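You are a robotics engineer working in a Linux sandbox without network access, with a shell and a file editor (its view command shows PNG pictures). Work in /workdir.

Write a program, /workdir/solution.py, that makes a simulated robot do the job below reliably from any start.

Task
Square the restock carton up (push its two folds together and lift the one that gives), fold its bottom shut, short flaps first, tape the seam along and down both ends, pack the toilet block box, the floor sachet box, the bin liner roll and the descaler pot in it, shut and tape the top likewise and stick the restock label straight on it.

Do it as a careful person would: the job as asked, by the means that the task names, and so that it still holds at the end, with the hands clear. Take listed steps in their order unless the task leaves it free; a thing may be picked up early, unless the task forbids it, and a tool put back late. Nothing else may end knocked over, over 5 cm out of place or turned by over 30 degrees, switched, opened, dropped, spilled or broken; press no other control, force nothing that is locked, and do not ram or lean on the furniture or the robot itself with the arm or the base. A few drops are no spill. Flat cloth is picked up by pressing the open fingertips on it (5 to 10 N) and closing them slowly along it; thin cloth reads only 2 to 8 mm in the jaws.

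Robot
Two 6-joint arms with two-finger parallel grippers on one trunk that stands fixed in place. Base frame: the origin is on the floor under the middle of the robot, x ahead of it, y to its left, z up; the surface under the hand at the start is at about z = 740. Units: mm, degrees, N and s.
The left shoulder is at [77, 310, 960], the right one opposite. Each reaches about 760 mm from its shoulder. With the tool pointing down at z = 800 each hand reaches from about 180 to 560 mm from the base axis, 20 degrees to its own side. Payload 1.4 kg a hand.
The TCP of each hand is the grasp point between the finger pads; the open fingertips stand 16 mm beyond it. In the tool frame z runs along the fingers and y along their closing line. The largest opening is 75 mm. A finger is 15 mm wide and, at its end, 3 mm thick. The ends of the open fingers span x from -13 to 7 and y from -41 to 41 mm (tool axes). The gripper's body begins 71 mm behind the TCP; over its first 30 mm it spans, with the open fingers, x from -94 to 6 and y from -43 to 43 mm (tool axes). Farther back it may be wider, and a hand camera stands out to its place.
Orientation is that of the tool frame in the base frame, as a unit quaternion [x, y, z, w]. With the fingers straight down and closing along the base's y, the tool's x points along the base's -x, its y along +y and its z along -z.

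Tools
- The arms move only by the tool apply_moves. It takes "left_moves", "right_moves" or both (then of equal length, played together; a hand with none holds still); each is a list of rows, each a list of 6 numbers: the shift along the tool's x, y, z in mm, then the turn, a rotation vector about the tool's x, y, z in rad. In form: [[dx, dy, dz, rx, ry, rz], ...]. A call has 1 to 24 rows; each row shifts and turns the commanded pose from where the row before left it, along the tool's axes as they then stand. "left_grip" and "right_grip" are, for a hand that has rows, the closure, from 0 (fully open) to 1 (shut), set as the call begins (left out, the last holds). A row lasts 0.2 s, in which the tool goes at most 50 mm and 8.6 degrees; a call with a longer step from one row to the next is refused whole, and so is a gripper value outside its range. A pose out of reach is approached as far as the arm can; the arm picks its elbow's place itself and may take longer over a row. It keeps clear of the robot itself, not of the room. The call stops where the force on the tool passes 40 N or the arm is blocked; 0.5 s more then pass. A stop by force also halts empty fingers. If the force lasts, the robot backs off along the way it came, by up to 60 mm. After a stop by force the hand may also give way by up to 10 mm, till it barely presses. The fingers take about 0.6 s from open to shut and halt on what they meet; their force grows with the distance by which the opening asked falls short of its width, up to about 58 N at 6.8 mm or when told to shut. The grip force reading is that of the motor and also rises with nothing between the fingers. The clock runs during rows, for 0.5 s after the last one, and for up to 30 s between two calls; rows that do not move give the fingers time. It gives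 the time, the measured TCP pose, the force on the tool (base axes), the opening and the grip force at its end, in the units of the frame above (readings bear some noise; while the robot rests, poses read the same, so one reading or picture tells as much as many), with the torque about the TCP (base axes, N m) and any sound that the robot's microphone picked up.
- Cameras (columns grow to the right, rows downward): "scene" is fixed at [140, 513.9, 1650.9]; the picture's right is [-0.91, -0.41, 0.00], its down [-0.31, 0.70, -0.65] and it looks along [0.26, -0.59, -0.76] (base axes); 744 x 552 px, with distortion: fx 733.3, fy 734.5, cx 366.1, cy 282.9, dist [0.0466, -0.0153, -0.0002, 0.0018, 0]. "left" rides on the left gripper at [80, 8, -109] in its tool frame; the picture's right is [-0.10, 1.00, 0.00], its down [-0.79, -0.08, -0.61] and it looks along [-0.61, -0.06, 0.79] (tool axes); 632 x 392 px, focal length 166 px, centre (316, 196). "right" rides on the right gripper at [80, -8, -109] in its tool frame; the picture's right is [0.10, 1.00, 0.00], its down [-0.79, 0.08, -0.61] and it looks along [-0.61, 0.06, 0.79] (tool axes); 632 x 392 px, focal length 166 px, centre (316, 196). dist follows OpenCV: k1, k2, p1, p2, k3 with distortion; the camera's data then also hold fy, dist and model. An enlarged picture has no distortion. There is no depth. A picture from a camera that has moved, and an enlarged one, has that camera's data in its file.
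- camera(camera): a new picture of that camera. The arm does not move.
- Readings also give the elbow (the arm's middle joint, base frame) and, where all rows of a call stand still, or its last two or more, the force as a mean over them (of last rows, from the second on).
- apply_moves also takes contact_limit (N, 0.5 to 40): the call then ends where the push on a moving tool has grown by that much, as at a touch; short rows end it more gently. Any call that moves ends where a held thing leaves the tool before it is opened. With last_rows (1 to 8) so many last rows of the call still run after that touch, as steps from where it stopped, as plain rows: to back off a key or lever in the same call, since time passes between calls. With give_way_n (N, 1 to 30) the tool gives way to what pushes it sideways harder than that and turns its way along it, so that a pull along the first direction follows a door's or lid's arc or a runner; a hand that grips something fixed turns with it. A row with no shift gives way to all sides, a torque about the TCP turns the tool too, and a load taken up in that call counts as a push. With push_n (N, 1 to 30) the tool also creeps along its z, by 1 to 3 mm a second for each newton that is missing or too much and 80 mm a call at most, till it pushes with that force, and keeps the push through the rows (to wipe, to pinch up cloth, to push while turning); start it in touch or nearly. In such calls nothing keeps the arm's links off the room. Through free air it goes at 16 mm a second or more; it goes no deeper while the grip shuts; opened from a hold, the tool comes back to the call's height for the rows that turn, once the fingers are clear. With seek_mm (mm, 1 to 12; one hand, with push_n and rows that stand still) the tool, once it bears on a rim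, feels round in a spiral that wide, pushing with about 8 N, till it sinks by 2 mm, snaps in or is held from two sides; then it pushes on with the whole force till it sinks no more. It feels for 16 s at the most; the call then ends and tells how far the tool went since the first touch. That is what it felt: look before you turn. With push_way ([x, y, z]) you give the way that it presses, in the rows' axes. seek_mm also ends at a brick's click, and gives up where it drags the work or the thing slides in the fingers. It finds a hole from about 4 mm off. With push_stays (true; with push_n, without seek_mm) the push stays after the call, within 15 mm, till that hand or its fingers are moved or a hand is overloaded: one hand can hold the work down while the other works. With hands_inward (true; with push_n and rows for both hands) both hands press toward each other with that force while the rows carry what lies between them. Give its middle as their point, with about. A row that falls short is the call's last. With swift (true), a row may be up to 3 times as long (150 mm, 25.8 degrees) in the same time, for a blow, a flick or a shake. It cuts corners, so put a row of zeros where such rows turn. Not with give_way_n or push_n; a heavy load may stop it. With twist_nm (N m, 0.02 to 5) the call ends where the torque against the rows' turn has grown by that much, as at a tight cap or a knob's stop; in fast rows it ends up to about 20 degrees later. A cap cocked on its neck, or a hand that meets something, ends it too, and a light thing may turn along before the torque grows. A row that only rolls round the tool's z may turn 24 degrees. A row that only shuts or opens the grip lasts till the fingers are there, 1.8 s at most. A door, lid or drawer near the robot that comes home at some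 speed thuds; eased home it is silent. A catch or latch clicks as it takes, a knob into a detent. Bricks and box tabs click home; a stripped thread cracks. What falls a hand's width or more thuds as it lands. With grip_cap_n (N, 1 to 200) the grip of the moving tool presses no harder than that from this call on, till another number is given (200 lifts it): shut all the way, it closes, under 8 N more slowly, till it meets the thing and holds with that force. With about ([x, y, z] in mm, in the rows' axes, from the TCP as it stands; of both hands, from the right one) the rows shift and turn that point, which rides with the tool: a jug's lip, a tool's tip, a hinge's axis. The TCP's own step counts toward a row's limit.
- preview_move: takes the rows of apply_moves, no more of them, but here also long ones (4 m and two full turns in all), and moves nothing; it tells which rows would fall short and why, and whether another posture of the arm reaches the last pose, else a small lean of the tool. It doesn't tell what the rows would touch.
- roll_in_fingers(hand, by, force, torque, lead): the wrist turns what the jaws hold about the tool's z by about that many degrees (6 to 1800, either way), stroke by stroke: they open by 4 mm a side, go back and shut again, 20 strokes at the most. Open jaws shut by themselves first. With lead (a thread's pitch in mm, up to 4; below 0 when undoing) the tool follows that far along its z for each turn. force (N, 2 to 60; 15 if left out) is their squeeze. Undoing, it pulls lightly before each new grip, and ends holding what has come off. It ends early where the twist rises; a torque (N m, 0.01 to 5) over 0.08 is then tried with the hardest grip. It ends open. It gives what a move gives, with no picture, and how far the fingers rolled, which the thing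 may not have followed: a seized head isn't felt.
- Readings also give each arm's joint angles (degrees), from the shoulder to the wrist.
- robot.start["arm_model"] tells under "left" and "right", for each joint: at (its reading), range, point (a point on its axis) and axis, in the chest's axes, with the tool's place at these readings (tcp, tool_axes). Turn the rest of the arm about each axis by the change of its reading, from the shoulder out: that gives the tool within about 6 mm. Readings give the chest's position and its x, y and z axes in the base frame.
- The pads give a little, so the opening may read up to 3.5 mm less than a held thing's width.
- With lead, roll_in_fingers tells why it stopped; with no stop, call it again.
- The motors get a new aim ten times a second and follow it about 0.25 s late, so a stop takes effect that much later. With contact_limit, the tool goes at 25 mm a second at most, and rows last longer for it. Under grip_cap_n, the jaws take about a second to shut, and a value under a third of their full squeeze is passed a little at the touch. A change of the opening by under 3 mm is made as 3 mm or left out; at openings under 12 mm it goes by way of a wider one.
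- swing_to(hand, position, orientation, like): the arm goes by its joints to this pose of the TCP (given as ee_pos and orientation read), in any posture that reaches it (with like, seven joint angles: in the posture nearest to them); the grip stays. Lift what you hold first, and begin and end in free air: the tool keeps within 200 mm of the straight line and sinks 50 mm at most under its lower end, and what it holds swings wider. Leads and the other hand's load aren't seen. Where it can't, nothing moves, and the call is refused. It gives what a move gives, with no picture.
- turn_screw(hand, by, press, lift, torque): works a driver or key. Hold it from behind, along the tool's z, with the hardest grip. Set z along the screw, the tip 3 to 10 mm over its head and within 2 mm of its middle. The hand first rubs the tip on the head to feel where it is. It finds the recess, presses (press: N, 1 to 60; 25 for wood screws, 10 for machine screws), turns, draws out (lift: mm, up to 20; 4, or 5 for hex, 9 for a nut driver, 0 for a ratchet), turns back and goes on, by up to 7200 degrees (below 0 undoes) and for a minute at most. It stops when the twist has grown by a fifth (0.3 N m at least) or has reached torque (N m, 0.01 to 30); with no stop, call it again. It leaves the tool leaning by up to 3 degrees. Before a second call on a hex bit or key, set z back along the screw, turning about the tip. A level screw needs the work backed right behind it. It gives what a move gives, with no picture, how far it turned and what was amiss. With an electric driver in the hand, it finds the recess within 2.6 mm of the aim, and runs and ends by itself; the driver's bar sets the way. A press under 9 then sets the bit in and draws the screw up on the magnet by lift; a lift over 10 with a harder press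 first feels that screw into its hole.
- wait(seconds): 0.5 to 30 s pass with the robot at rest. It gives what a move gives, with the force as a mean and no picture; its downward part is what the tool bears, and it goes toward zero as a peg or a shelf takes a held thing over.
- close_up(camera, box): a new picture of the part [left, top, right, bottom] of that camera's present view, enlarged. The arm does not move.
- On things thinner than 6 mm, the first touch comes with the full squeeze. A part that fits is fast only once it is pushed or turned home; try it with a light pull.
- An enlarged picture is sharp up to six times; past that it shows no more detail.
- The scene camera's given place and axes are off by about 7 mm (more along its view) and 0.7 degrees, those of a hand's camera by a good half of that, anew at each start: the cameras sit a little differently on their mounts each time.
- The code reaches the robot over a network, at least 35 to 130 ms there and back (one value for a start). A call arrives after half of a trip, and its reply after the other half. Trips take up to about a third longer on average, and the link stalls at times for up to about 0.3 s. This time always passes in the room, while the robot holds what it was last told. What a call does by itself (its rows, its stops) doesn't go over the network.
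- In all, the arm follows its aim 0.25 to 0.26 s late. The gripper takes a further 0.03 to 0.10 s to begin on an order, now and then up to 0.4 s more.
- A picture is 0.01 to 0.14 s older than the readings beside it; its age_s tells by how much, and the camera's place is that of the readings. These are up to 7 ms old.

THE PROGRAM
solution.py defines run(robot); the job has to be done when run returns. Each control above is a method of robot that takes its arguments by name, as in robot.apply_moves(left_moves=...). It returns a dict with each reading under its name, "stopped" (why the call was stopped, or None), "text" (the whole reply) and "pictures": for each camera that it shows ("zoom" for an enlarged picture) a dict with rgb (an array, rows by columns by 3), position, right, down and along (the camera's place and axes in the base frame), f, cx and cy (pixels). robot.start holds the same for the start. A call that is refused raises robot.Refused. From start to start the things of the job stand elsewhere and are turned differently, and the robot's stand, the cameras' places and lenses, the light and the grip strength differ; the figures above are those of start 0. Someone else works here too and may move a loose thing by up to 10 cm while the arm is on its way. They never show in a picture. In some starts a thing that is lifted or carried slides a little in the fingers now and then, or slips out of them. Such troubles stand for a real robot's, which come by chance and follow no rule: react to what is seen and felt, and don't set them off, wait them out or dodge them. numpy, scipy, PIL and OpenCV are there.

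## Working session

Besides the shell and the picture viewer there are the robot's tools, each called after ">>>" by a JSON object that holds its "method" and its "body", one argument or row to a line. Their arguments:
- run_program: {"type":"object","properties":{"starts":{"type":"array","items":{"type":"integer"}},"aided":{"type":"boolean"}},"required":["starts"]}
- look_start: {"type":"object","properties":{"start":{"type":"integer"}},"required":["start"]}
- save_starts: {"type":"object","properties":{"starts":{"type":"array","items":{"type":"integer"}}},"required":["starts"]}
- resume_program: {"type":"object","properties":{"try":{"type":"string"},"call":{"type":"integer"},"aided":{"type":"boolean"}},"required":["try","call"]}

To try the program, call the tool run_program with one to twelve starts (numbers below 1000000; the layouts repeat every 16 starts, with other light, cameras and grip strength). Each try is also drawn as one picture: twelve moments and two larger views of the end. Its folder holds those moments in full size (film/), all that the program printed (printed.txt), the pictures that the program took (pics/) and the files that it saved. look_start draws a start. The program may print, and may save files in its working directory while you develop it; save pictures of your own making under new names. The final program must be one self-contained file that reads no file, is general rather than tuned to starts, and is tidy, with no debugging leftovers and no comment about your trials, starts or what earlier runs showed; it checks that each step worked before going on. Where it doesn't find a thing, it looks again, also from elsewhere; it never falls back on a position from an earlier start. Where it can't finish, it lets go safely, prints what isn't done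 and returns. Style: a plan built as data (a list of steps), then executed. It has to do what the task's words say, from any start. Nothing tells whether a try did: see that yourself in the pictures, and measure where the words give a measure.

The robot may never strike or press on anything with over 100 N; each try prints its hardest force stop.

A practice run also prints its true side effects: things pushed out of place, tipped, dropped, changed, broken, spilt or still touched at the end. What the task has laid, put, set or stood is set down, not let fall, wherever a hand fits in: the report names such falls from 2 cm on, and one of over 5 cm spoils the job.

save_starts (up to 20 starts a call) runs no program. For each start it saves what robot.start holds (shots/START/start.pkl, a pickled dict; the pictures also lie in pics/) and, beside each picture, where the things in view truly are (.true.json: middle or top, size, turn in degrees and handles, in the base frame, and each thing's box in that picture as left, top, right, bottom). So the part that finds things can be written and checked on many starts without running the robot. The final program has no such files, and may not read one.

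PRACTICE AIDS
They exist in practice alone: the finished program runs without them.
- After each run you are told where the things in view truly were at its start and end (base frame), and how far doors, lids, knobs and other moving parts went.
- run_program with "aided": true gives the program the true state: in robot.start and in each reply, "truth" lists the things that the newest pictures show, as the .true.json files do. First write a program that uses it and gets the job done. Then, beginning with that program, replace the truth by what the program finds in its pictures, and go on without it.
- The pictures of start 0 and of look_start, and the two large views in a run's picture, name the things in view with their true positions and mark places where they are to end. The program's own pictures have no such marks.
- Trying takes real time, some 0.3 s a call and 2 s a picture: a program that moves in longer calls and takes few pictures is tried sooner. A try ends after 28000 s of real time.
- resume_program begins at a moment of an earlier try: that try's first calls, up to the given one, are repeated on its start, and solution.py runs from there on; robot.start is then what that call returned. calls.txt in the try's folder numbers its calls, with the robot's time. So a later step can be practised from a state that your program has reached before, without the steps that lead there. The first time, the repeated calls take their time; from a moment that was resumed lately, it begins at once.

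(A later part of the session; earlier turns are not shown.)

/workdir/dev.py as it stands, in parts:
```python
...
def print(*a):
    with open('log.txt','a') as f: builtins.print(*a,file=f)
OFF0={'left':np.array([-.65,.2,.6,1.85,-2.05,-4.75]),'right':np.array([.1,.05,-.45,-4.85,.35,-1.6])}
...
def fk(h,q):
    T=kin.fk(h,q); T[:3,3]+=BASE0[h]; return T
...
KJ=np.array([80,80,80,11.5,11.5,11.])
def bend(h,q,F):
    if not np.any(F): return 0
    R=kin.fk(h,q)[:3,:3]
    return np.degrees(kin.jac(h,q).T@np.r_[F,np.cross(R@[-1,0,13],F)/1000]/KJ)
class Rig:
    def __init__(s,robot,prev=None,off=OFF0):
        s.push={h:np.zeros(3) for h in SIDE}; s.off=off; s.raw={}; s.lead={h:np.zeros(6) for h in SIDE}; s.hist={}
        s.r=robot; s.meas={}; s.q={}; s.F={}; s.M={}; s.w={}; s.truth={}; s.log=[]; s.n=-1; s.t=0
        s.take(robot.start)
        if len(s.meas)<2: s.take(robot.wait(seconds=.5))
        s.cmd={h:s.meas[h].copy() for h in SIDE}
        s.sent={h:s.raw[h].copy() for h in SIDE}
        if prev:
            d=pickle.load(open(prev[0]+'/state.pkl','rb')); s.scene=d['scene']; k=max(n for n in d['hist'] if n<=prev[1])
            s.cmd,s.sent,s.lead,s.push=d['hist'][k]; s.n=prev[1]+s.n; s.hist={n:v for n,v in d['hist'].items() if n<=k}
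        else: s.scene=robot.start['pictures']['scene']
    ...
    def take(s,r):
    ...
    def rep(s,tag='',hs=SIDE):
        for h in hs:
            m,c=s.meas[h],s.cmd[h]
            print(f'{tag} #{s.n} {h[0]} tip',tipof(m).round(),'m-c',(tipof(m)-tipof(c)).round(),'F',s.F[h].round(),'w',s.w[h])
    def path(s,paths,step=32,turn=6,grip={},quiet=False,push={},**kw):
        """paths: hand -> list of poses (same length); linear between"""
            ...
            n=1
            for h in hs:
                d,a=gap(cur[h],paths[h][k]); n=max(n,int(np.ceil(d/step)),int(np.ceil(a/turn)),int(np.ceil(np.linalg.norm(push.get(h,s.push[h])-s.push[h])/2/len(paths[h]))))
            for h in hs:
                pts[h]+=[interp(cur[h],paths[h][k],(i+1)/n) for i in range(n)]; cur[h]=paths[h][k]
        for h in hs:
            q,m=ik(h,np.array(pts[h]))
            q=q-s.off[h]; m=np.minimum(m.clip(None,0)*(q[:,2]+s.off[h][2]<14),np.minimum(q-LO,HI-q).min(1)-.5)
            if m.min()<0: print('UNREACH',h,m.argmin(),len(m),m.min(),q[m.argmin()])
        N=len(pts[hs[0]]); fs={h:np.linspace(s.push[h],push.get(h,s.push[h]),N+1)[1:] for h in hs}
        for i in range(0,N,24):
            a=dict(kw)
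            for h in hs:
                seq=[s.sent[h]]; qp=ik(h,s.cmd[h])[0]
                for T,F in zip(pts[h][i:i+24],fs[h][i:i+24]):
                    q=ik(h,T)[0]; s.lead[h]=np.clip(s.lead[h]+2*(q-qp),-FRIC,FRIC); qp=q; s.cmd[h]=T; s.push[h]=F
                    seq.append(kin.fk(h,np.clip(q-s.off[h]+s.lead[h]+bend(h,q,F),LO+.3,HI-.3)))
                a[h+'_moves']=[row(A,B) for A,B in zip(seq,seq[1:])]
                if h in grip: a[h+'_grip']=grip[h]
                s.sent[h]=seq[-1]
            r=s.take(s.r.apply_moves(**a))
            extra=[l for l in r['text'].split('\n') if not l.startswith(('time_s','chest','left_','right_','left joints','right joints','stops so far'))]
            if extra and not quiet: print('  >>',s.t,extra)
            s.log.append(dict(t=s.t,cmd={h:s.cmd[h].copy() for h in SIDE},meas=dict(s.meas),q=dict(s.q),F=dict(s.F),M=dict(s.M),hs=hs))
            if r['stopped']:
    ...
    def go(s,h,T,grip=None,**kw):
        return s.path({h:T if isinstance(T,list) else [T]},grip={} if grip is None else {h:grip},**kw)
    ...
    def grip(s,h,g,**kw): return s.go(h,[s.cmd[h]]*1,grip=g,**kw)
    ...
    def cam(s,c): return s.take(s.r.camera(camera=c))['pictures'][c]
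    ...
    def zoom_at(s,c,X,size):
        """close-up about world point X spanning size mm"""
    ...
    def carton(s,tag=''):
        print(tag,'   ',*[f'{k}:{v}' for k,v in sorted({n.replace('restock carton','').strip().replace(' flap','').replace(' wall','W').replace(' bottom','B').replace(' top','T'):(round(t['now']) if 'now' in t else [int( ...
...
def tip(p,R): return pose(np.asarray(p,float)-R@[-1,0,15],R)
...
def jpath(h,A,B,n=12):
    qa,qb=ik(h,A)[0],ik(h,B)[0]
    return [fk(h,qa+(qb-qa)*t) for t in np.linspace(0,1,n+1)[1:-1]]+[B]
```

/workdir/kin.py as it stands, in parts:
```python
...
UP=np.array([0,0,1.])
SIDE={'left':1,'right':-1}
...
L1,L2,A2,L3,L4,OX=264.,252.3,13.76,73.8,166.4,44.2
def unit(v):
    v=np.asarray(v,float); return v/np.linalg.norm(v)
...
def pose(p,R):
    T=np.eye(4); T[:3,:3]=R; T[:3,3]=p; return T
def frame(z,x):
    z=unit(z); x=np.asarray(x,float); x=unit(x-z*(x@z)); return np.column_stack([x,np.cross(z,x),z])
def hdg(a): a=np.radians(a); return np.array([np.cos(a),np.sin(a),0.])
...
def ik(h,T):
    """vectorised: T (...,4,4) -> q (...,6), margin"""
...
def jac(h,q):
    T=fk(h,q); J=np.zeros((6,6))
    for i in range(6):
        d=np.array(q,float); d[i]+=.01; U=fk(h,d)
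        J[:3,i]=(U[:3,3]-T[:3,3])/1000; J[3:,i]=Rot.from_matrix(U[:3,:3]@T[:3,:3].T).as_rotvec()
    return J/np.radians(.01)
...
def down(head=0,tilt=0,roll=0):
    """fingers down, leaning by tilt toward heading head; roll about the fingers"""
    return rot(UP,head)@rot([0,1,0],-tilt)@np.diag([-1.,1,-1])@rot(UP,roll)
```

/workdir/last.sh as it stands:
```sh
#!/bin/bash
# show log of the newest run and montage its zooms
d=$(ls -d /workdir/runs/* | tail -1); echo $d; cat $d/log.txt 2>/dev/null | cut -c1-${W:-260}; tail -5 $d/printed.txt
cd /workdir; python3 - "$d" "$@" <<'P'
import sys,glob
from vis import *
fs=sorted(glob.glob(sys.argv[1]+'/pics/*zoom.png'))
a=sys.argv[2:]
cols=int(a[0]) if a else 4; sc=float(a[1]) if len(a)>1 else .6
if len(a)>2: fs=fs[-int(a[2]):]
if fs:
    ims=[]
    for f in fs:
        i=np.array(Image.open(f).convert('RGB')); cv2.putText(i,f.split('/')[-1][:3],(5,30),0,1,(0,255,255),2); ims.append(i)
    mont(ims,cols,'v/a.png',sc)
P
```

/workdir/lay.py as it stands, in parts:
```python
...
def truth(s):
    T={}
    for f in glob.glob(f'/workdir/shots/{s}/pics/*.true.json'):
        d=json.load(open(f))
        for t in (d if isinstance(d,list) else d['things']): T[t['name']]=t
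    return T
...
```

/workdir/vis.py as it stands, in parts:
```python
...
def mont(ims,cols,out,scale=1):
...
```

View /workdir/v/a.png

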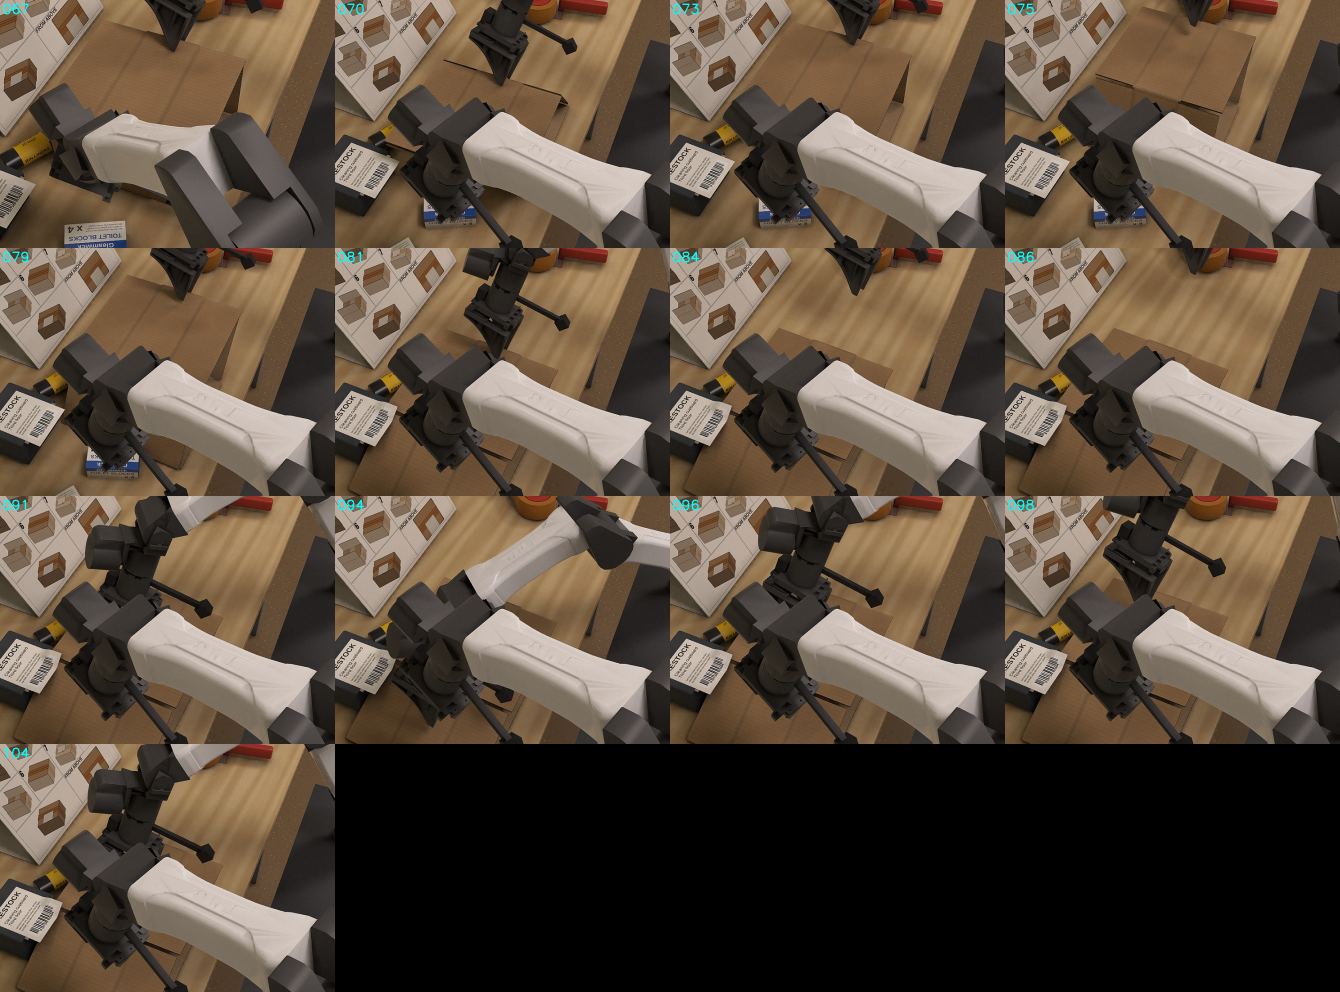

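```bash
cd /workdir && cat > solution.py <<'E'
import sys; sys.path.insert(0,'/workdir')
from dev import *
def run(robot):
    g=Rig(robot,('/workdir/runs/017_start0',53)); C=np.array([400,-100,820.]); Z=np.zeros(3)
    RR=frame([0.25,.35,-.85],[-1,0,0])
    def see(t,hs=['right']): g.rep(t,hs); g.zoom_at('scene',C,700); g.carton()
    B=-264
    def P(a,r=170): return np.array([423,B-r*np.cos(np.radians(a))+10,744+r*np.sin(np.radians(a))-2])
    for top in (140,):
        g.go('right',[tip(P(a),RR) for a in np.arange(95,top+1,3)],push={'right':np.array([0,0,-4.])}); see(f'over {top}')
        g.go('right',[tip(P(a),RR) for a in np.arange(top,89,-5)]); see(f'back')
        g.go('right',[tip(P(90)+[0,-5,25],RR)],push={'right':Z}); see(f'free')
        g.go('right',[tip(P(70)+[0,-25,55],RR)]); see(f'free')
        for i in range(2):
            g.take(g.r.wait(seconds=10)); see('wait')
E
```

```text
(no output)
```

>>> {"method": "resume_program", "body": {
  "try": "017_start0",
  "call": 53,
  "aided": true
}}

```text
start 0: the program ran to its end; ended at 105 s after 12 calls; force stops 0; side effects: none; picture: runs/018_start0/film.png
truly, at the start (base frame, mm): restock carton middle [420.0, -135.0, 742.0], turned -90.0 degrees; toilet block box middle [415.0, 100.0, 760.0], turned 28.0 degrees; restock carton inside top [375.0, -135.0, 828.0], turned -90.0 degrees; floor sachet box middle [458.0, 237.0, 758.0], turned 58.0 degrees; bin liner roll middle [613.0, -26.0, 758.0], turned -118.0 degrees; descaler pot middle [323.0, 236.0, 760.0], turned -176.0 degrees; restock label middle [595.0, 115.0, 815.0], turned -90.0 degrees; restock carton back bottom flap middle [326.0, -305.0, 752.0], turned to 0.0 degrees (shut 90.0, open 0.0); red tape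 gun middle [449.0, -571.0, 769.0], turned 10.0 degrees; restock carton back wall middle [420.0, -305.0, 752.0], turned to 178.0 degrees (shut 90.0, open 0.0); restock carton back top flap middle [514.0, -305.0, 752.0], turned to 0.0 degrees (shut 90.0, open 0.0); restock carton front bottom flap middle [326.0, -135.0, 742.0], turned to 0.0 degrees (shut 90.0, open 0.0)
truly, at the end (base frame, mm): restock carton middle [426.0, -139.0, 742.0], turned -89.0 degrees; toilet block box middle [415.0, 100.0, 760.0], turned 28.0 degrees; floor sachet box middle [458.0, 237.0, 758.0], turned 58.0 degrees; bin liner roll middle [613.0, -26.0, 758.0], turned -118.0 degrees; descaler pot middle [323.0, 236.0, 760.0], turned -176.0 degrees; restock label middle [595.0, 115.0, 815.0], turned -90.0 degrees; restock carton right wall middle [428.0, -278.0, 827.0], turned to 78.6 degrees (shut 90.0, open 0.0); restock carton right bottom flap middle [338.0, -279.0, 826.0], turned to 0.0 degrees (shut 90.0, open 0.0); restock carton back wall middle [426.0, -173.0, 912.0], turned to 101.4 degrees (shut 90.0, open 0.0); restock carton right top flap middle [518.0, -277.0, 826.0], turned to -0.0 degrees (shut 90.0, open 0.0); restock carton back bottom flap middle [332.0, -174.0, 912.0], turned to 0.0 degrees (shut 90.0, open 0.0); restock carton back top flap middle [520.0, -171.0, 912.0], turned to 0.0 degrees (shut 90.0, open 0.0); restock carton left bottom flap middle [334.0, -36.0, 827.0], turned to 0.0 degrees (shut 90.0, open 0.0); restock carton left wall middle [424.0, -34.0, 827.0], turned to 78.6 degrees (shut 90.0, open 0.0); red tape gun middle [449.0, -571.0, 769.0], turned 10.0 degrees; restock carton front bottom flap middle [332.0, -141.0, 742.0], turned to 0.1 degrees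 (shut 90.0, open 0.0)
truly, parts that move: restock carton back bottom flap turns from 90 (shut) to 0 (open) degrees: 0 at the start, 0 to 0 on the way, 0 at the end; restock carton back wall turns from 90 (shut) to 0 (open) degrees: 178 at the start, 45 to 178 on the way, 101.4 at the end; restock carton back top flap turns from 90 (shut) to 0 (open) degrees: 0 at the start, 0 to 0 on the way, 0 at the end; restock carton front bottom flap turns from 90 (shut) to 0 (open) degrees: 0 at the start, 0 to 0.1 on the way, 0.1 at the end; restock carton left wall turns from 90 (shut) to 0 (open) degrees: 95.2 at the start, 78.6 to 135 on the way, 78.6 at the end; restock carton right wall turns from 90 (shut) to 0 (open) degrees: 95.2 at the start, 78.6 to 135 on the way, 78.6 at the end; restock carton left bottom flap turns from 90 (shut) to 0 (open) degrees: 0 at the start, 0 to 0 on the way, 0 at the end; restock carton right bottom flap turns from 90 (shut) to 0 (open) degrees: 0 at the start, 0 to 0 on the way, 0 at the end
```

```bash
cd /workdir && ./last.sh 4 .45
```

```text
/workdir/runs/018_start0
over 140 #54 r tip [ 420. -134.  861.] m-c [ -3. -11.   9.] F [-1. -6. 12.] w 40.0
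     :[428, -136, 742, -89, 0] backB:0 backT:0 backW:45 frontB:0 frontT:0 leftB:0 leftW:135 rightB:0 rightT:0 rightW:135
back #56 r tip [ 417. -252.  911.] m-c [-6.  2. -1.] F [-5.  2.  2.] w 40.2
     :[426, -139, 742, -89, 0] backB:0 backT:0 backW:86 frontB:0 frontT:0 leftB:0 leftW:94 rightB:0 rightT:0 rightW:94
free #58 r tip [ 421. -258.  936.] m-c [-2.  1. -1.] F [-4.  2. -3.] w 40.0
     :[426, -139, 742, -89, 0] backB:0 backT:0 backW:99 frontB:0 frontT:0 leftB:0 leftW:81 rightB:0 rightT:0 rightW:81
free #60 r tip [ 420. -337.  955.] m-c [-3. -0. -1.] F [-8.  4. -4.] w 40.0
     :[426, -139, 742, -89, 0] backB:0 backT:0 backW:101 frontB:0 leftB:0 leftW:79 rightB:0 rightT:0 rightW:79
wait #62 r tip [ 421. -338.  956.] m-c [-2. -1. -1.] F [-4.  2. -2.] w 40.0
     :[426, -139, 742, -89, 0] backB:0 backT:0 backW:101 frontB:0 leftB:0 leftW:79 rightB:0 rightT:0 rightW:79
wait #64 r tip [ 422. -338.  957.] m-c [-1. -1. -0.] F [-4.  2. -1.] w 40.0
     :[426, -139, 742, -89, 0] backB:0 backT:0 backW:101 frontB:0 leftB:0 leftW:79 rightB:0 rightT:0 rightW:79
```

```bash
cd /workdir; python3 - <<'E'
import sys; sys.path.insert(0,'/workdir')
from vis import *
import glob
ims=[]
for r in ('004','005','007'):
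  for f in sorted(glob.glob(f'/workdir/runs/{r}_start0/pics/*.png'))[3:]:
    i=np.array(Image.open(f).convert('RGB')); cv2.putText(i,r+' '+f.split('/')[-1][:-4],(5,40),0,1.3,(0,255,255),3); ims.append(i[:392,:632])
mont(ims,8,'/workdir/v/b.png',.33)
E
```

```text
(no output)
```

View /workdir/v/b.png

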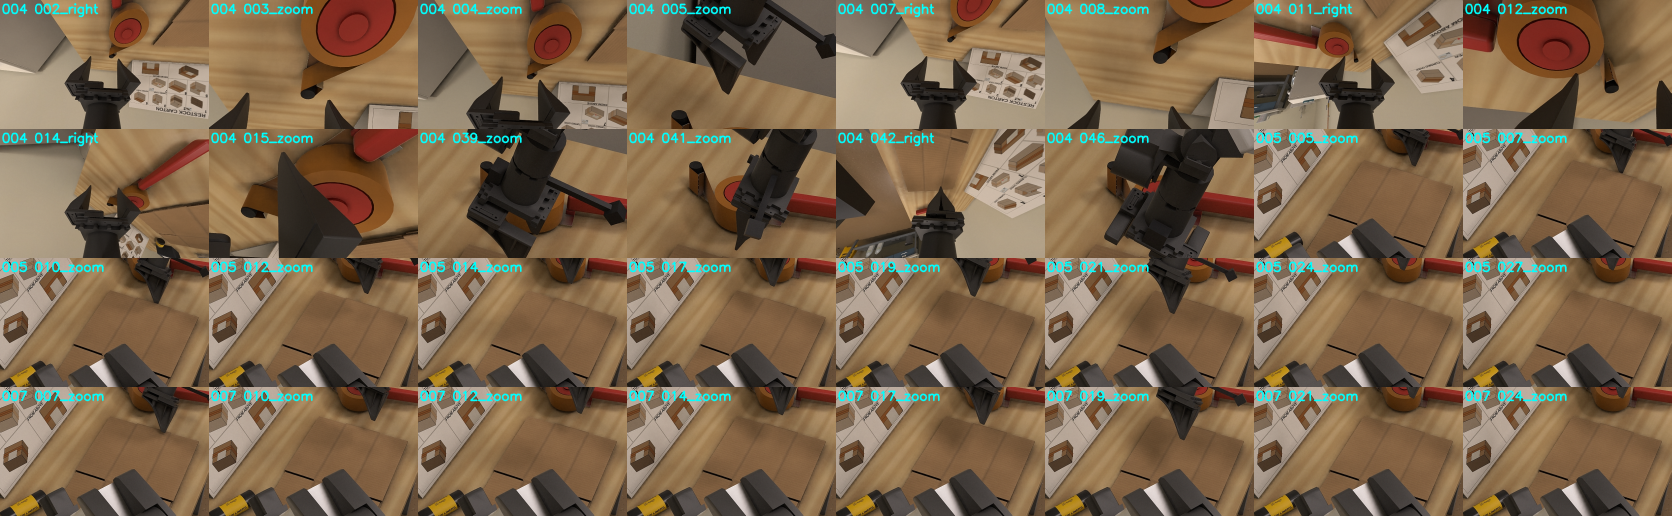

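```bash
cd /workdir && cat > geo.py <<'E'
import numpy as np
from kin import *
def arm(h,q):
    s=SIDE[h]; q=np.radians(q); psi=-s*q[...,0]; o=np.zeros_like(psi)
    u=np.stack([np.cos(psi),np.sin(psi),o],-1); v=np.stack([-np.sin(psi),np.cos(psi),o],-1)
    d=lambda a:np.sin(a)[...,None]*u+np.cos(a)[...,None]*UP
    S=np.array([60,300.*s,960])+20*u; E=S+L1*d(q[...,1]); P=E+L2*d(q[...,1]+q[...,2]-np.radians(A2))
    ph=q[...,1:4].sum(-1); m,n=d(ph),d(ph-np.pi/2); W=P+L3*m
    de=s*(q[...,4:5]-np.pi/2); z=m*np.cos(de)+v*np.sin(de); e=-s*q[...,5:6]
    x=-n*np.cos(e)-np.cross(z,n)*np.sin(e)
    T=np.zeros(q.shape[:-1]+(4,4)); T[...,:3,:3]=np.stack([x,np.cross(z,x),z],-1); T[...,:3,3]=W+L4*z+OX*x; T[...,3,3]=1
    return S,E,P,W,T
FING=[(-4,12,3),(2,12,3),(-14,0,4),(2,0,4),(-23,-10,5),(2,-10,5),(-31,-20,6.5),(-14,-20,6.5),(1,-20,6.5),(-42,-30,8.5),(0,-30,8.5),(-54,-40,11),(-28,-40,11),(-1,-40,11),(-80,-60,16),(-44,-60,16),(-6,-60,16)]
def hand(h,w,skip=0):
    """spheres (x,y,z,r) of the gripper in the tool frame; skip: leave out this many mm of the fingertips"""
    o=[(x,s*min(w/2+r*(.5 if z>5 else .9),50),z,r) for x,z,r in FING for s in (1,-1) if z<=15-skip]
    o+=[(x,y,-82,22) for x in (-76,-44,-12) for y in (-22,22)]+[(-44,0,-112,31),(-44,0,-140,31)]
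    o+=[(x,8*SIDE[h],-127,9) for x in (10,35,58)]+[(87,8*SIDE[h],-123,21)]
    return np.array(o,float)
def spheres(h,q,tool):
    S,E,P,W,T=arm(h,q)
    c=[S+(E-S)*t for t in (.35,.7,1)]+[E+(P-E)*t for t in (.2,.4,.6,.8,1)]+[W]
    c=np.concatenate([np.stack(c,-2),np.einsum('...ij,kj->...ki',T[...,:3,:3],tool[:,:3])+T[...,None,:3,3]],-2)
    return c,np.r_[45,45,50,45,42,40,38,42,42,tool[:,3]]
def box(name,c,size,R=np.eye(3)): return (name,np.array(c,float),np.array(R,float),np.array(size,float)/2)
def clear(c,r,boxes=(),balls=None,each=False):
    """smallest gap between spheres (…,M,3) and boxes / other spheres"""
    c=c.astype(np.float32); out=[]
    for n,o,R,hs in boxes:
        d=np.abs((c-o.astype(np.float32))@R.astype(np.float32))-hs.astype(np.float32)
        m=np.maximum(d,0)
        out.append((np.sqrt((m*m).sum(-1))+np.minimum(d.max(-1),0)-r).min(-1))
    if balls is not None:
        b,rb=balls; b=b.astype(np.float32)
        d2=(c*c).sum(-1)[...,None]-2*c@b.T+(b*b).sum(-1)
        out.append(((np.sqrt(np.maximum(d2,0))-rb).min(-1)-r).min(-1))
    return np.array(out) if each else np.min(out,0)
GUN=np.array([(0,0,c,12) for c in (-17,0,17)]+[(-12,22,c,7) for c in (-20,20)]+[(a,b,c,14) for a,b in ((-25,8),(-50,14)) for c in (-15,15)]
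   +[(-105+25*np.cos(t),59+25*np.sin(t),0,33) for t in np.radians(np.arange(0,360,60))]+[(a,33.5,0,18) for a in (-175,-200,-225,-255,-280)],float)
def carton(T,th=90,bot=(0,0,0,0),top=(0,0,0,0)):
    """plates; frame: origin centre, x along the long walls, y across, z from bottom to top; flaps order +x,-x,+y,-y"""
    out=[]; a=np.array([120.,0,0]); b=85*np.array([np.cos(np.radians(th)),np.sin(np.radians(th)),0])
    for k,(mid,along) in enumerate(((a,b),(-a,b),(b,a),(-b,a))):
        e=unit(along); n=np.cross(e,UP); n=n*np.sign(n@mid); L=2*np.linalg.norm(along); mid=mid+2*n
        out.append((f'wall{k}',mid,np.column_stack([e,n,UP]),(L+6,4,101 if k>1 else 93)))
        for nm,s,ang in (('bot',-1,bot[k]),('top',1,top[k])):
            if ang is None: continue
            c,sn=np.cos(np.radians(ang)),np.sin(np.radians(ang)); d=s*c*UP-sn*n
            out.append((f'{nm}{k}',mid+s*UP*(51 if k>1 else 46.5)+42.5*d,np.column_stack([e,np.cross(d,e),d]),(L-6,4,85)))
    return [box(n,T[:3,:3]@c+T[:3,3],s,T[:3,:3]@R) for n,c,R,s in out]
def poses(p,R,off=(0,0,0)):
    R=np.asarray(R); p=np.asarray(p,float)-R@np.asarray(off,float)
    T=np.zeros(p.shape[:-1]+(4,4)); T[...,:3,:3]=R; T[...,:3,3]=p; T[...,3,3]=1; return T
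TIP=np.array([-1,0,15.])
def orients(step=15,tmax=105):
    out=[]
    for t in range(0,tmax+1,step):
        n=max(1,int(round(360/step*np.sin(np.radians(t)))))
        for hd in np.arange(n)*360/n:
            out+=[down(hd,t,r+hd) for r in range(0,360,step)]
    return np.array(out)
ROBOT=[box('plate',(0,0,895),(250,800,40))]+[box('base',(60,y,950),(90,90,110)) for y in ()]
def gunpose(p,u,gam):
    g=np.radians(gam); a=np.cos(g)*u-np.sin(g)*UP; b=-np.sin(g)*u-np.cos(g)*UP
    return pose(p,np.column_stack([a,b,np.cross(a,b)]))
def grasp(a,tau,flip=1,dc=0):
    t=np.radians(tau); z=np.array([np.sin(t),0,-np.cos(t)])
    return pose([a,33.5,dc],frame(z,[-flip*np.cos(t),0,-flip*np.sin(t)]))
E
cat > /tmp/s.py <<'E'
import sys; sys.path.insert(0,'/workdir')
from geo import *
np.set_printoptions(precision=0,suppress=True,linewidth=220)
def path(c,u,h):
    P=lambda s,z:np.r_[c,0]+s*u+z*UP
    return [gunpose(P(s,z),u,g) for s,z,g in ((-134,h-55,85),(-134,h,90),(-120,h+12,90),(0,h+12,105),(120,h+12,140),(134,h,148),(134,h-55,148),(145,h-70,125))]
print('rows: travel heading; cols tau')
for c in ((400,-130),(500,-130),(450,-250),(450,-30)):
  print(c)
  for hd in range(-180,180,30):
    o=[]
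    for tau in (-30,0,25,45):
        m=[]
        for h in (845,930):
            G=np.array(path(np.array(c),hdg(hd),h)); T=G@grasp(-205,tau)
            q,mg=ik('right',T); 
            gc=np.einsum('nij,kj->nki',G[:,:3,:3],GUN[:,:3])+G[:,None,:3,3]
            m.append(min(mg.min(),clear(gc,GUN[:,3],ROBOT).min()/2))
        o.append(m)
    if np.max(np.min(o,1))>-15: print('  ',hd,*np.array(o))
E
python3 /tmp/s.py
```

```text
rows: travel heading; cols tau
(400, -130)
(500, -130)
(450, -250)
(450, -30)
```

```bash
cd /workdir && cat >> /tmp/s.py <<'E'
c=(450,-130)
for hd in (60,90,120,150,180):
  for tau in (0,35):
    G=np.array(path(np.array(c),hdg(hd),845)); T=G@grasp(-205,tau)
    q,mg=ik('right',T); print(hd,tau); print(np.c_[T[:,:3,3],q,mg][[0,3,5,6]])
E
python3 /tmp/s.py
```

```text
rows: travel heading; cols tau
(400, -130)
(500, -130)
(450, -250)
(450, -30)
60 0
[[ 357. -290.  991.   32.   25.  174. -109.  152. -175.  -57.]
 [ 460. -112. 1064.   46.   21.  129.  -61.  166.  165.  -47.]
 [ 595.  121.  982.   52.   80.   35.  -25.  172.  122.   -4.]
 [ 595.  121.  927.   52.   88.   31.  -29.  172.  122.   -4.]]
60 35
[[ 357. -290.  991.   29.  -29.  152.   18.  133. -134.  -16.]
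 [ 460. -112. 1064.   46.   25.   80.   70.  146. -114.    4.]
 [ 595.  121.  982.   52.   82.   14.  135.  151.  -98. -108.]
 [ 595.  121.  927.   52.   86.   14.  131.  151.  -98. -105.]]
90 0
[[ 450. -315.  991.   -3.   25.  165. -100.   87. -175.  -57.]
 [ 450. -109. 1064.   39.    9.  148.  -66.  129.  165.  -47.]
 [ 450.  160.  982.   62.   49.   98.  -57.  152.  122.   -4.]
 [ 450.  160.  927.   62.   58.   96.  -64.  152.  122.   -4.]]
90 35
[[ 450. -315.  991.   -5.  -16.  148.   -7.   83. -179.  -61.]
 [ 450. -109. 1064.   42.   -2.  117.   23.  131. -162.  -44.]
 [ 450.  160.  982.   66.   78.   14.  108.  161. -132.  -31.]
 [ 450.  160.  927.   66.   83.   14.  103.  161. -132.  -26.]]
120 0
[[ 543. -290.  991.  -12.   34.  136.  -80.   48. -175.  -57.]
 [ 440. -112. 1064.   21.    3.  154.  -67.   81.  165.  -47.]
 [ 305.  121.  982.   69.   30.  140.  -80.  129.  122.   -4.]
 [ 305.  121.  927.   69.   44.  138.  -92.  129.  122.   -4.]]
120 35
[[ 543. -290.  991.  -12.   12.  119.    4.   54.  156.  -38.]
 [ 440. -112. 1064.   27.  -15.  131.    8.   96.  166.  -48.]
 [ 305.  121.  982.   78.   25.  107.   16.  159.  174.  -56.]
 [ 305.  121.  927.   78.   32.  111.    5.  159.  174.  -56.]]
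150 0
[[ 610. -223.  991.   -8.   50.  101.  -60.   22. -175.  -57.]
 [ 432. -120. 1064.    6.   11.  145.  -66.   36.  165.  -47.]
 [ 199.   15.  982.   60.   18.  176. -104.   90.  122.  -16.]
 [ 199.   15.  927.   60.   52.  172. -134.   90.  122.  -46.]]
150 35
[[ 610. -223.  991.   -8.   42.   70.   43.   39.  127.   -9.]
 [ 432. -120. 1064.   10.   -9.  124.   15.   58.  137.  -19.]
 [ 199.   15.  982.   86.  -17.  161.  -24.  143.  142.  -24.]
 [ 199.   15.  927.   86.    2.  167.  -49.  143.  142.  -24.]]
180 0
[[ 635. -130.  991.    0.   70.   58.  -38.    0. -175.  -57.]
 [ 429. -130. 1064.    1.   24.  125.  -59.    1.  165.  -47.]
 [ 160. -130.  982.    2.   22.  184. -116.    2.  122.  -28.]
 [ 160. -130.  927.    2.   69.  178. -158.    2.  122.  -70.]]
180 35
[[ 635. -130.  991.    1.   74.   14.   96.   35.   91.  -36.]
 [ 429. -130. 1064.    1.   14.   96.   54.   35.   92.   26.]
 [ 160. -130.  982.   10.  -95.  173.   38.   43.   97.   -7.]
 [ 160. -130.  927.   10. -120.  184.   52.   43.   97.  -32.]]
```

```bash
cd /workdir && cat > solution.py <<'E'
import sys; sys.path.insert(0,'/workdir')
from dev import *
from geo import gunpose,grasp
def run(robot):
    g=Rig(robot); Z=np.zeros(3)
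    a,b=hdg(10),hdg(100); G0=pose(np.array([360,-604,769])+235*a-33.5*b,np.column_stack([a,b,UP]))
    GR=grasp(-200,45); T=G0@GR
    def see(t,X,hs=['right'],size=400):
        g.rep(t,hs); print('   M',g.M['right']*10); g.zoom_at('scene',X,size); t=g.truth.get('red tape gun',{}); print('   gun',t.get('centre'),t.get('yaw'),t.get('tilt'),t.get('handles'),'exp',(g.meas['right']@np.linalg.inv(GR)@[-235,33.5,0,1])[:3],[k for k in g.truth if 'tape' in k])
    A=T.copy(); A[2,3]+=80
    g.go('right',jpath('right',g.cmd['right'],A),grip=.3)
    g.go('right',T,step=15); see('at',[450,-570,780])
    g.grip('right',1); g.grip('right',1); see('gripped',[450,-570,780])
    g.go('right',A,step=15); see('lifted',[450,-570,850])
    A2=A.copy(); A2[2,3]+=100; g.go('right',A2)
    u=hdg(170)
    B=gunpose([500,-330,800],u,90)@GR
    g.go('right',jpath('right',A2,B)); see('vertical',[500,-330,900],size=500)
    g.zoom_at('right',[500,-330,800],200); g.cam('right')
    RL=down(-45,35)
    g.go('left',jpath('left',g.cmd['left'],tip([420,-130,800],RL)),grip=1)
    g.go('left',tip([420,-130,751],RL),step=15); g.go('left',g.cmd['left'],push={'left':np.array([0,0,-15.])}); g.rep('hold',['left'])
E
```

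```text
(no output)
```

>>> {"method": "run_program", "body": {
  "starts": [0],
  "aided": true
}}

```text
start 0: the program ran to its end; ended at 26 s after 17 calls; force stops 0; side effects: restock carton left is still touched; tape gun is still touched; picture: runs/019_start0/film.png
truly, at the start (base frame, mm): restock carton middle [420.0, -135.0, 742.0], turned -90.0 degrees; toilet block box middle [415.0, 100.0, 760.0], turned 28.0 degrees; restock carton inside top [375.0, -135.0, 828.0], turned -90.0 degrees; floor sachet box middle [458.0, 237.0, 758.0], turned 58.0 degrees; bin liner roll middle [613.0, -26.0, 758.0], turned -118.0 degrees; descaler pot middle [323.0, 236.0, 760.0], turned -176.0 degrees; restock label middle [595.0, 115.0, 815.0], turned -90.0 degrees; restock carton back bottom flap middle [326.0, -305.0, 752.0], turned to 0.0 degrees (shut 90.0, open 0.0); red tape gun middle [449.0, -571.0, 769.0], turned 10.0 degrees; restock carton back wall middle [420.0, -305.0, 752.0], turned to 178.0 degrees (shut 90.0, open 0.0); restock carton back top flap middle [514.0, -305.0, 752.0], turned to 0.0 degrees (shut 90.0, open 0.0); restock carton front bottom flap middle [326.0, -135.0, 742.0], turned to 0.0 degrees (shut 90.0, open 0.0)
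truly, at the end (base frame, mm): restock carton middle [420.0, -136.0, 742.0], turned -90.0 degrees; toilet block box middle [415.0, 100.0, 760.0], turned 28.0 degrees; restock carton inside top [376.0, -136.0, 828.0], turned -90.0 degrees; floor sachet box middle [458.0, 237.0, 758.0], turned 58.0 degrees; bin liner roll middle [613.0, -26.0, 758.0], turned -118.0 degrees; descaler pot middle [323.0, 236.0, 760.0], turned -176.0 degrees; restock label middle [595.0, 115.0, 815.0], turned -90.0 degrees; restock carton left wall middle [420.0, -101.0, 748.0], turned to 2.0 degrees (shut 90.0, open 0.0); red tape gun middle [594.0, -366.0, 903.0], turned -27.0 degrees; restock carton left bottom flap middle [331.0, -100.0, 748.0], turned to 0.0 degrees (shut 90.0, open 0.0); restock carton front bottom flap middle [327.0, -136.0, 742.0], turned to 0.0 degrees (shut 90.0, open 0.0); restock carton left top flap middle [510.0, -101.0, 748.0], turned to 0.0 degrees (shut 90.0, open 0.0); restock carton front top flap middle [514.0, -136.0, 742.0], turned to 0.0 degrees (shut 90.0, open 0.0); restock carton back wall middle [420.0, -306.0, 752.0], turned to 178.0 degrees (shut 90.0, open 0.0); restock carton back bottom flap middle [326.0, -305.0, 752.0], turned to 0.0 degrees (shut 90.0, open 0.0); restock carton back top flap middle [514.0, -306.0, 752.0], turned to 0.0 degrees (shut 90.0, open 0.0)
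truly, parts that move: restock carton back bottom flap turns from 90 (shut) to 0 (open) degrees: 0 at the start, 0 to 0 on the way, 0 at the end; restock carton back wall turns from 90 (shut) to 0 (open) degrees: 178 at the start, 178 to 178 on the way, 178 at the end; restock carton back top flap turns from 90 (shut) to 0 (open) degrees: 0 at the start, 0 to 0 on the way, 0 at the end; restock carton front bottom flap turns from 90 (shut) to 0 (open) degrees: 0 at the start, 0 to 0 on the way, 0 at the end; restock carton front top flap turns from 90 (shut) to 0 (open) degrees: 0 at the start, 0 to 0 on the way, 0 at the end; restock carton left top flap turns from 90 (shut) to 0 (open) degrees: 0 at the start, 0 to 0 on the way, 0 at the end; restock carton left wall turns from 90 (shut) to 0 (open) degrees: 2 at the start, 2 to 2 on the way, 2 at the end; restock carton left bottom flap turns from 90 (shut) to 0 (open) degrees: 0 at the start, 0 to 0 on the way, 0 at the end
```

```bash
cd /workdir && ./last.sh 3 .7
```

```text
/workdir/runs/019_start0
at #2 r tip [ 404. -597.  759.] m-c [-1. -1. -0.] F [-2.  0.  3.] w 53.0
   M [ 0.7  0.7 -0.2]
   gun [449.0, -571.0, 769.0] 10.0 0 [[360.0, -604.0, 769.0]] exp [ 358.7 -604.9  769.1] ['red tape gun']
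gripped #5 r tip [ 404. -598.  759.] m-c [-1. -2. -1.] F [ 1. -0.  2.] w 21.8
   M [ 0.4  2.3 -0.9]
   gun [449.0, -569.0, 769.0] 9.0 0 [[359.0, -601.0, 769.0]] exp [ 358.8 -605.4  768.5] ['red tape gun']
lifted #7 r tip [ 391. -588.  817.] m-c [-14.   8. -22.] F [-1.  1. -7.] w 21.8
   M [-1.2  1.9  0.1]
   gun [435.0, -560.0, 824.0] 9.0 5 [[346.0, -592.0, 830.0]] exp [ 346.3 -596.1  830. ] ['red tape gun']
UNREACH right 23 24 -26.577109790358563 [-21.6  68.3  14.2 114.1  45.8  75.5]
vertical #10 r tip [ 582. -351.  933.] m-c [ 47. -25. -56.] F [ 5. -3. -4.] w 21.8
   M [0.8 3.8 0.5]
   gun [630.0, -385.0, 948.0] -29.0 81 [[575.0, -361.0, 1022.0]] exp [ 567.4 -352.4  978. ] ['red tape gun']
hold #17 l tip [ 417. -130.  753.] m-c [-3. -0.  2.] F [-1.  0. 21.] w 0.0
```

View /workdir/v/a.png

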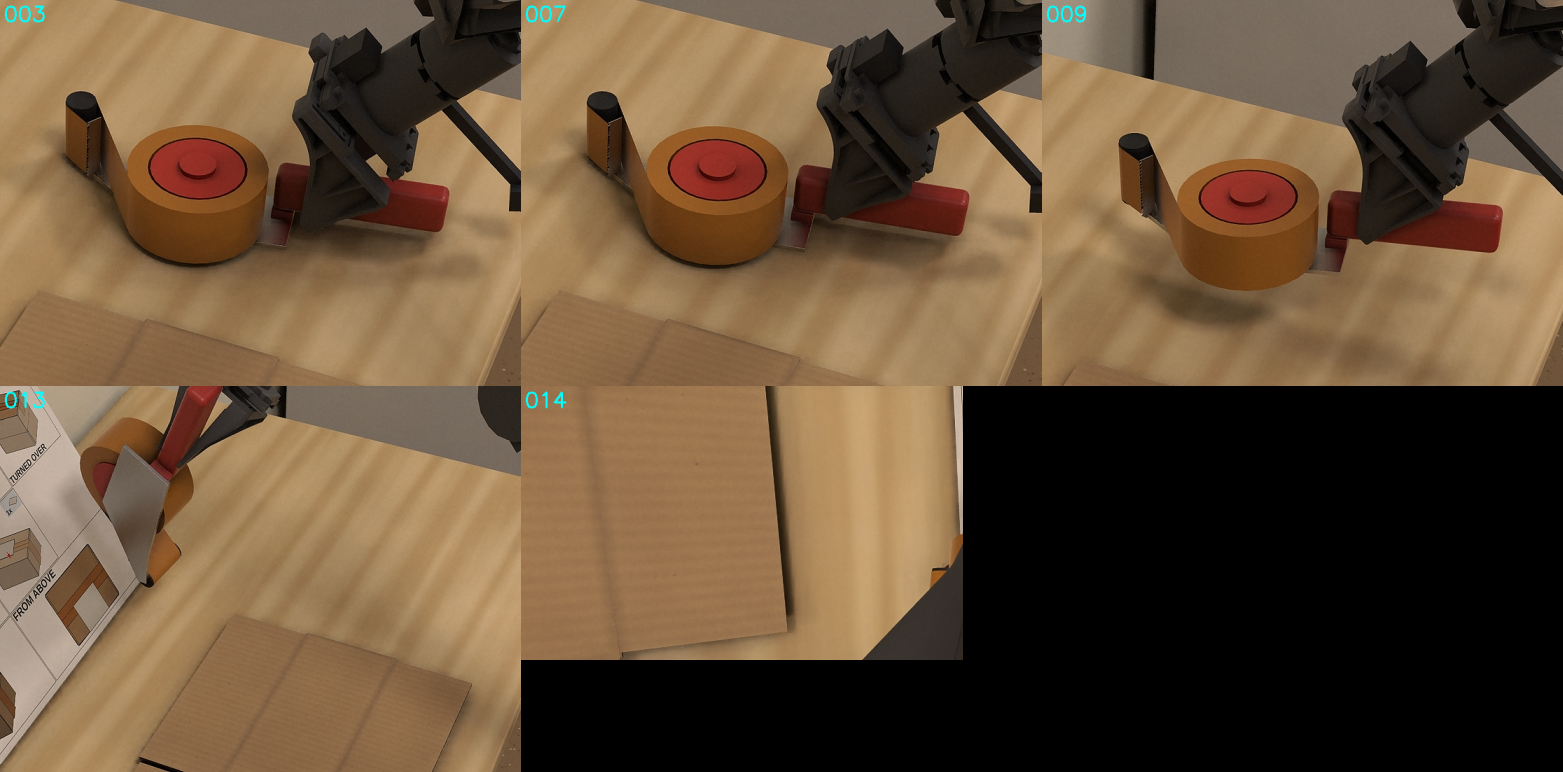

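```bash
cd /workdir; cat > /tmp/s.py <<'E'
import sys; sys.path.insert(0,'/workdir')
from geo import *
np.set_printoptions(precision=0,suppress=True,linewidth=220)
def stations(h): return ((-134,h-50,range(20,101,5)),(-130,h+8,range(60,101,5)),(0,h+12,range(60,186,5)),(130,h+8,range(135,186,5)),(134,h-50,range(148,200,5)),(140,h-55,[125]))
def best(c,u,h,GR,hand='right'):
    out=[]
    for s,z,gs in stations(h):
        G=np.array([gunpose(np.r_[c,0]+s*u+z*UP,u,g) for g in gs]); q,mg=ik(hand,G@GR)
        gc=np.einsum('nij,kj->nki',G[:,:3,:3],GUN[:,:3])+G[:,None,:3,3]
        mg=np.minimum(mg,clear(gc,GUN[:,3],ROBOT)/2); out.append(mg.max())
    return out
if __name__=='__main__':
 for c in ((400,-130),(500,-130),(450,-250),(450,-30)):
  print(c); res=[]
  for hd in range(-180,180,15):
    for flip in (1,-1):
      for tau in (-45,-25,0,25,40,55):
        m=[best(np.array(c),hdg(hd),h,grasp(-195,tau,flip)) for h in (845,930)]
        res.append((np.min(m),hd,flip,tau,np.array(m).ravel()))
  res.sort(key=lambda r:-r[0])
  for f in (1,-1):
    for r in [r for r in res if r[2]==f][:5]: print('  ',*r[1:])
E
python3 /tmp/s.py
```

```text
(400, -130)
   -180 1 25 [23. 22. 23. 10. -5.  3. 14. -4. 23. 23. -5. 23.]
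   -180 1 40 [ 25.  16.  24.   6.  -2.   8.   7. -13.  24.  13.   5.  16.]
   -180 1 55 [ 22.   8.  20.   5.  -2.  -2.  -5. -16.  18.  -1.   2.  -2.]
   165 1 25 [  6.   5.   3.  -9. -19. -20.   5.   4.  10.  -0.  -7. -20.]
   120 1 55 [ -7. -19.  -9. -13.  -9. -28. -13. -19. -13. -18. -16. -28.]
   135 -1 25 [51. 52. 54. 32. 21. 37. 51. 52. 63. 32. 22. 41.]
   105 -1 0 [19. 29. 32. 28. 24. 26. 33. 41. 44. 28. 26. 30.]
   135 -1 40 [63. 54. 60. 31. 19. 40. 47. 30. 51. 31. 19. 40.]
   120 -1 25 [49. 56. 51. 25. 17. 32. 60. 62. 63. 25. 17. 32.]
   105 -1 25 [45. 51. 52. 19. 12. 25. 56. 62. 63. 14. 12. 25.]
(500, -130)
   165 1 25 [  3.   3.  11.  -0. -16. -10.   3.  -7.  16.   6.   1. -10.]
   165 1 40 [  8.   0.  10.  -2.  -8. -10.  -8. -21.  15.   4.  -1. -10.]
   150 1 25 [-15. -15.   9.   4.  -6. -24. -15. -15.  14.  10.   6. -24.]
   105 1 -25 [-17. -25.   2.  14.  13. -18.  -8. -25.  18.  27.  22. -18.]
   120 1 -25 [ -2. -19.  -4.   1.  -1. -28.   5. -19.  14.  17.   9. -24.]
   105 -1 0 [28. 43. 42. 41. 30. 31. 48. 58. 57. 41. 37. 43.]
   120 -1 25 [65. 66. 68. 37. 27. 44. 61. 42. 66. 37. 27. 44.]
   135 -1 25 [51. 50. 65. 48. 37. 42. 41. 23. 71. 48. 37. 56.]
   90 -1 0 [26. 34. 44. 30. 25. 31. 38. 49. 56. 27. 22. 31.]
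   120 -1 0 [33. 45. 43. 33. 15. 22. 51. 55. 58. 53. 33. 43.]
(450, -250)
   165 1 25 [ 16.   8.  23.  16.  19.  11.  -6. -14.  22.  17.  11.  19.]
   165 1 40 [ 15.   4.  30.  18.  -1.  12.  -9. -18.  30.  25.   2.  31.]
   150 1 40 [ 13.  13.   9. -18. -24. -18.  12.   7.  11.  -6. -20. -18.]
   165 1 55 [ 12.  -9.  24.  11.  21.  16. -11. -25.  24.  11.   3.  16.]
   150 1 55 [ 12.  12.   9.  -2.   9. -30.  11. -11.   7.  -4.   6. -30.]
   120 -1 25 [48. 49. 55. 37. 25. 33. 48. 48. 64. 37. 25. 46.]
   90 -1 0 [23. 34. 31. 32. 22. 25. 39. 46. 44. 32. 29. 35.]
   120 -1 40 [61. 52. 61. 33. 21. 43. 43. 22. 56. 33. 21. 43.]
   105 -1 25 [52. 58. 54. 28. 19. 36. 62. 62. 66. 28. 19. 36.]
   105 -1 40 [66. 58. 62. 28. 18. 37. 51. 36. 45. 22. 18. 37.]
(450, -30)
   -180 1 25 [  5.   5.  12.  -0. -16.  -8.   0. -11.  16.   7.   2.  -8.]
   165 1 25 [-14. -14.   9.   4.  -7. -23. -14. -14.  14.  10.   5. -23.]
   -180 1 40 [  6.  -3.  11.  -1.  -9.  -8. -11. -25.  16.   6.   0.  -8.]
   120 1 -25 [-15. -25.   2.  13.  12. -19.  -7. -25.  18.  26.  21. -19.]
   165 1 40 [ -6.  -6.   8.   1.  -8. -27.  -6.  -6.  12.  12.   5. -27.]
   135 -1 25 [64. 65. 69. 38. 28. 45. 58. 39. 66. 38. 28. 45.]
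   120 -1 0 [28. 43. 42. 40. 28. 30. 49. 60. 57. 42. 39. 45.]
   105 -1 0 [26. 35. 44. 31. 28. 32. 39. 49. 57. 30. 25. 32.]
   150 -1 25 [50. 47. 64. 47. 20. 41. 38. 21. 71. 50. 38. 54.]
   135 -1 0 [35. 46. 43. 33. 14. 22. 51. 54. 59. 53. 32. 43.]
```

```bash
cd /workdir; python3 - <<'E'
s=open('dev.py').read()
s=s.replace("""def bend(h,q,F):
    if not np.any(F): return 0
    R=kin.fk(h,q)[:3,:3]
    return np.degrees(kin.jac(h,q).T@np.r_[F,np.cross(R@[-1,0,13],F)/1000]/KJ)""","""def bend(h,q,F,at=(-1,0,13)):
    if not np.any(F): return 0
    R=kin.fk(h,q)[:3,:3]
    return np.degrees(kin.jac(h,q).T@np.r_[F,np.cross(R@at,F)/1000]/KJ)""")
s=s.replace("s.off=off; s.raw={};","s.at={h:np.array([-1,0,13.]) for h in SIDE}; s.load={h:(0,np.zeros(3)) for h in SIDE}; s.off=off; s.raw={};")
s=s.replace("bend(h,q,F),","bend(h,q,F,s.at[h])+bend(h,q,UP*s.load[h][0],s.load[h][1]),")
s=s.replace("if m.min()<0: print('UNREACH',h,m.argmin(),len(m),m.min(),q[m.argmin()])","if m.min()<0:\n                print('UNREACH',h,m.argmin(),len(m),m.min(),q[m.argmin()])\n                if m.min()<-3: raise SystemExit")
open('dev.py','w').write(s)
E
cat > /tmp/k.py <<'E'
import sys; sys.path.insert(0,'/workdir')
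from dev import *
import kin, builtins
from geo import grasp,gunpose
print=builtins.print
d=pickle.load(open('runs/019_start0/state.pkl','rb'))
ks=sorted(d['hist']); GR=grasp(-200,45)
for k,l in zip(ks,d['log']):
    if k==7:
        cmd,sent,lead,_=d['hist'][k]; h='right'
        dq=ik(h,cmd[h])[0]-l['q'][h]; print(dq)
        for a in (-80,-100,-120,-140):
            c=(np.linalg.inv(GR)@[a,45,-3,1])[:3]; b=bend(h,l['q'][h],UP*1.,c); m=b@dq/(b@b); print(a,m,dq-m*b)
a,b=hdg(10),hdg(100); G0=pose(np.array([360,-604,769])+235*a-33.5*b,np.column_stack([a,b,UP]))
for t in (-20,0,15): print(t,ik('right',G0@grasp(-195,t,-1))[0]-OFF0['right'])
for hd in (90,105,120):
  for g in (90,60,40): print(hd,g,ik('right',gunpose([420,-330,766],hdg(hd),g)@grasp(-195,15,-1))[0])
E
python3 /tmp/k.py
```

```text
[-0.1 -1.5 -1.1 -1.6 -2.3  0.2]
-80 3.0576596858299037 [-0.1 -0.5 -0.4  0.2  0.2  0.1]
-100 3.3536903684397044 [-0.1 -0.4 -0.3  0.2  0.2  0.1]
-120 3.7053151882720146 [-0.1 -0.3 -0.3  0.1  0.1  0.1]
-140 4.126505069075301 [-0.1 -0.2 -0.2  0.1  0.1  0.1]
-20 [-38.4  62.1  58.6  78.1 104.4 135.1]
0 [-44.2  49.4  84.1  51.8  89.7 127.5]
15 [-48.8  45.4  96.6  35.3  76.9 123.8]
90 90 [-15.8 -11.2 152.4 -35.7  74.8  -4.2]
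90 60 [-41.   14.  142.4 -47.2  43.   16.6]
90 40 [-49.3  36.5 132.  -59.4  30.5  34.4]
105 90 [-22.8  -5.3 146.5 -32.5  53.7 -11.3]
105 60 [-39.9  22.6 126.4 -32.6  30.2   7.6]
105 40 [-45.1  43.1 112.3 -37.1  20.5  24.2]
120 90 [-26.8   1.7 137.3 -22.9  36.  -21.6]
120 60 [-37.   31.6 107.2  -7.9  20.   -8.4]
120 40 [-40.1  52.4  86.5   0.6  12.6   2.1]
```

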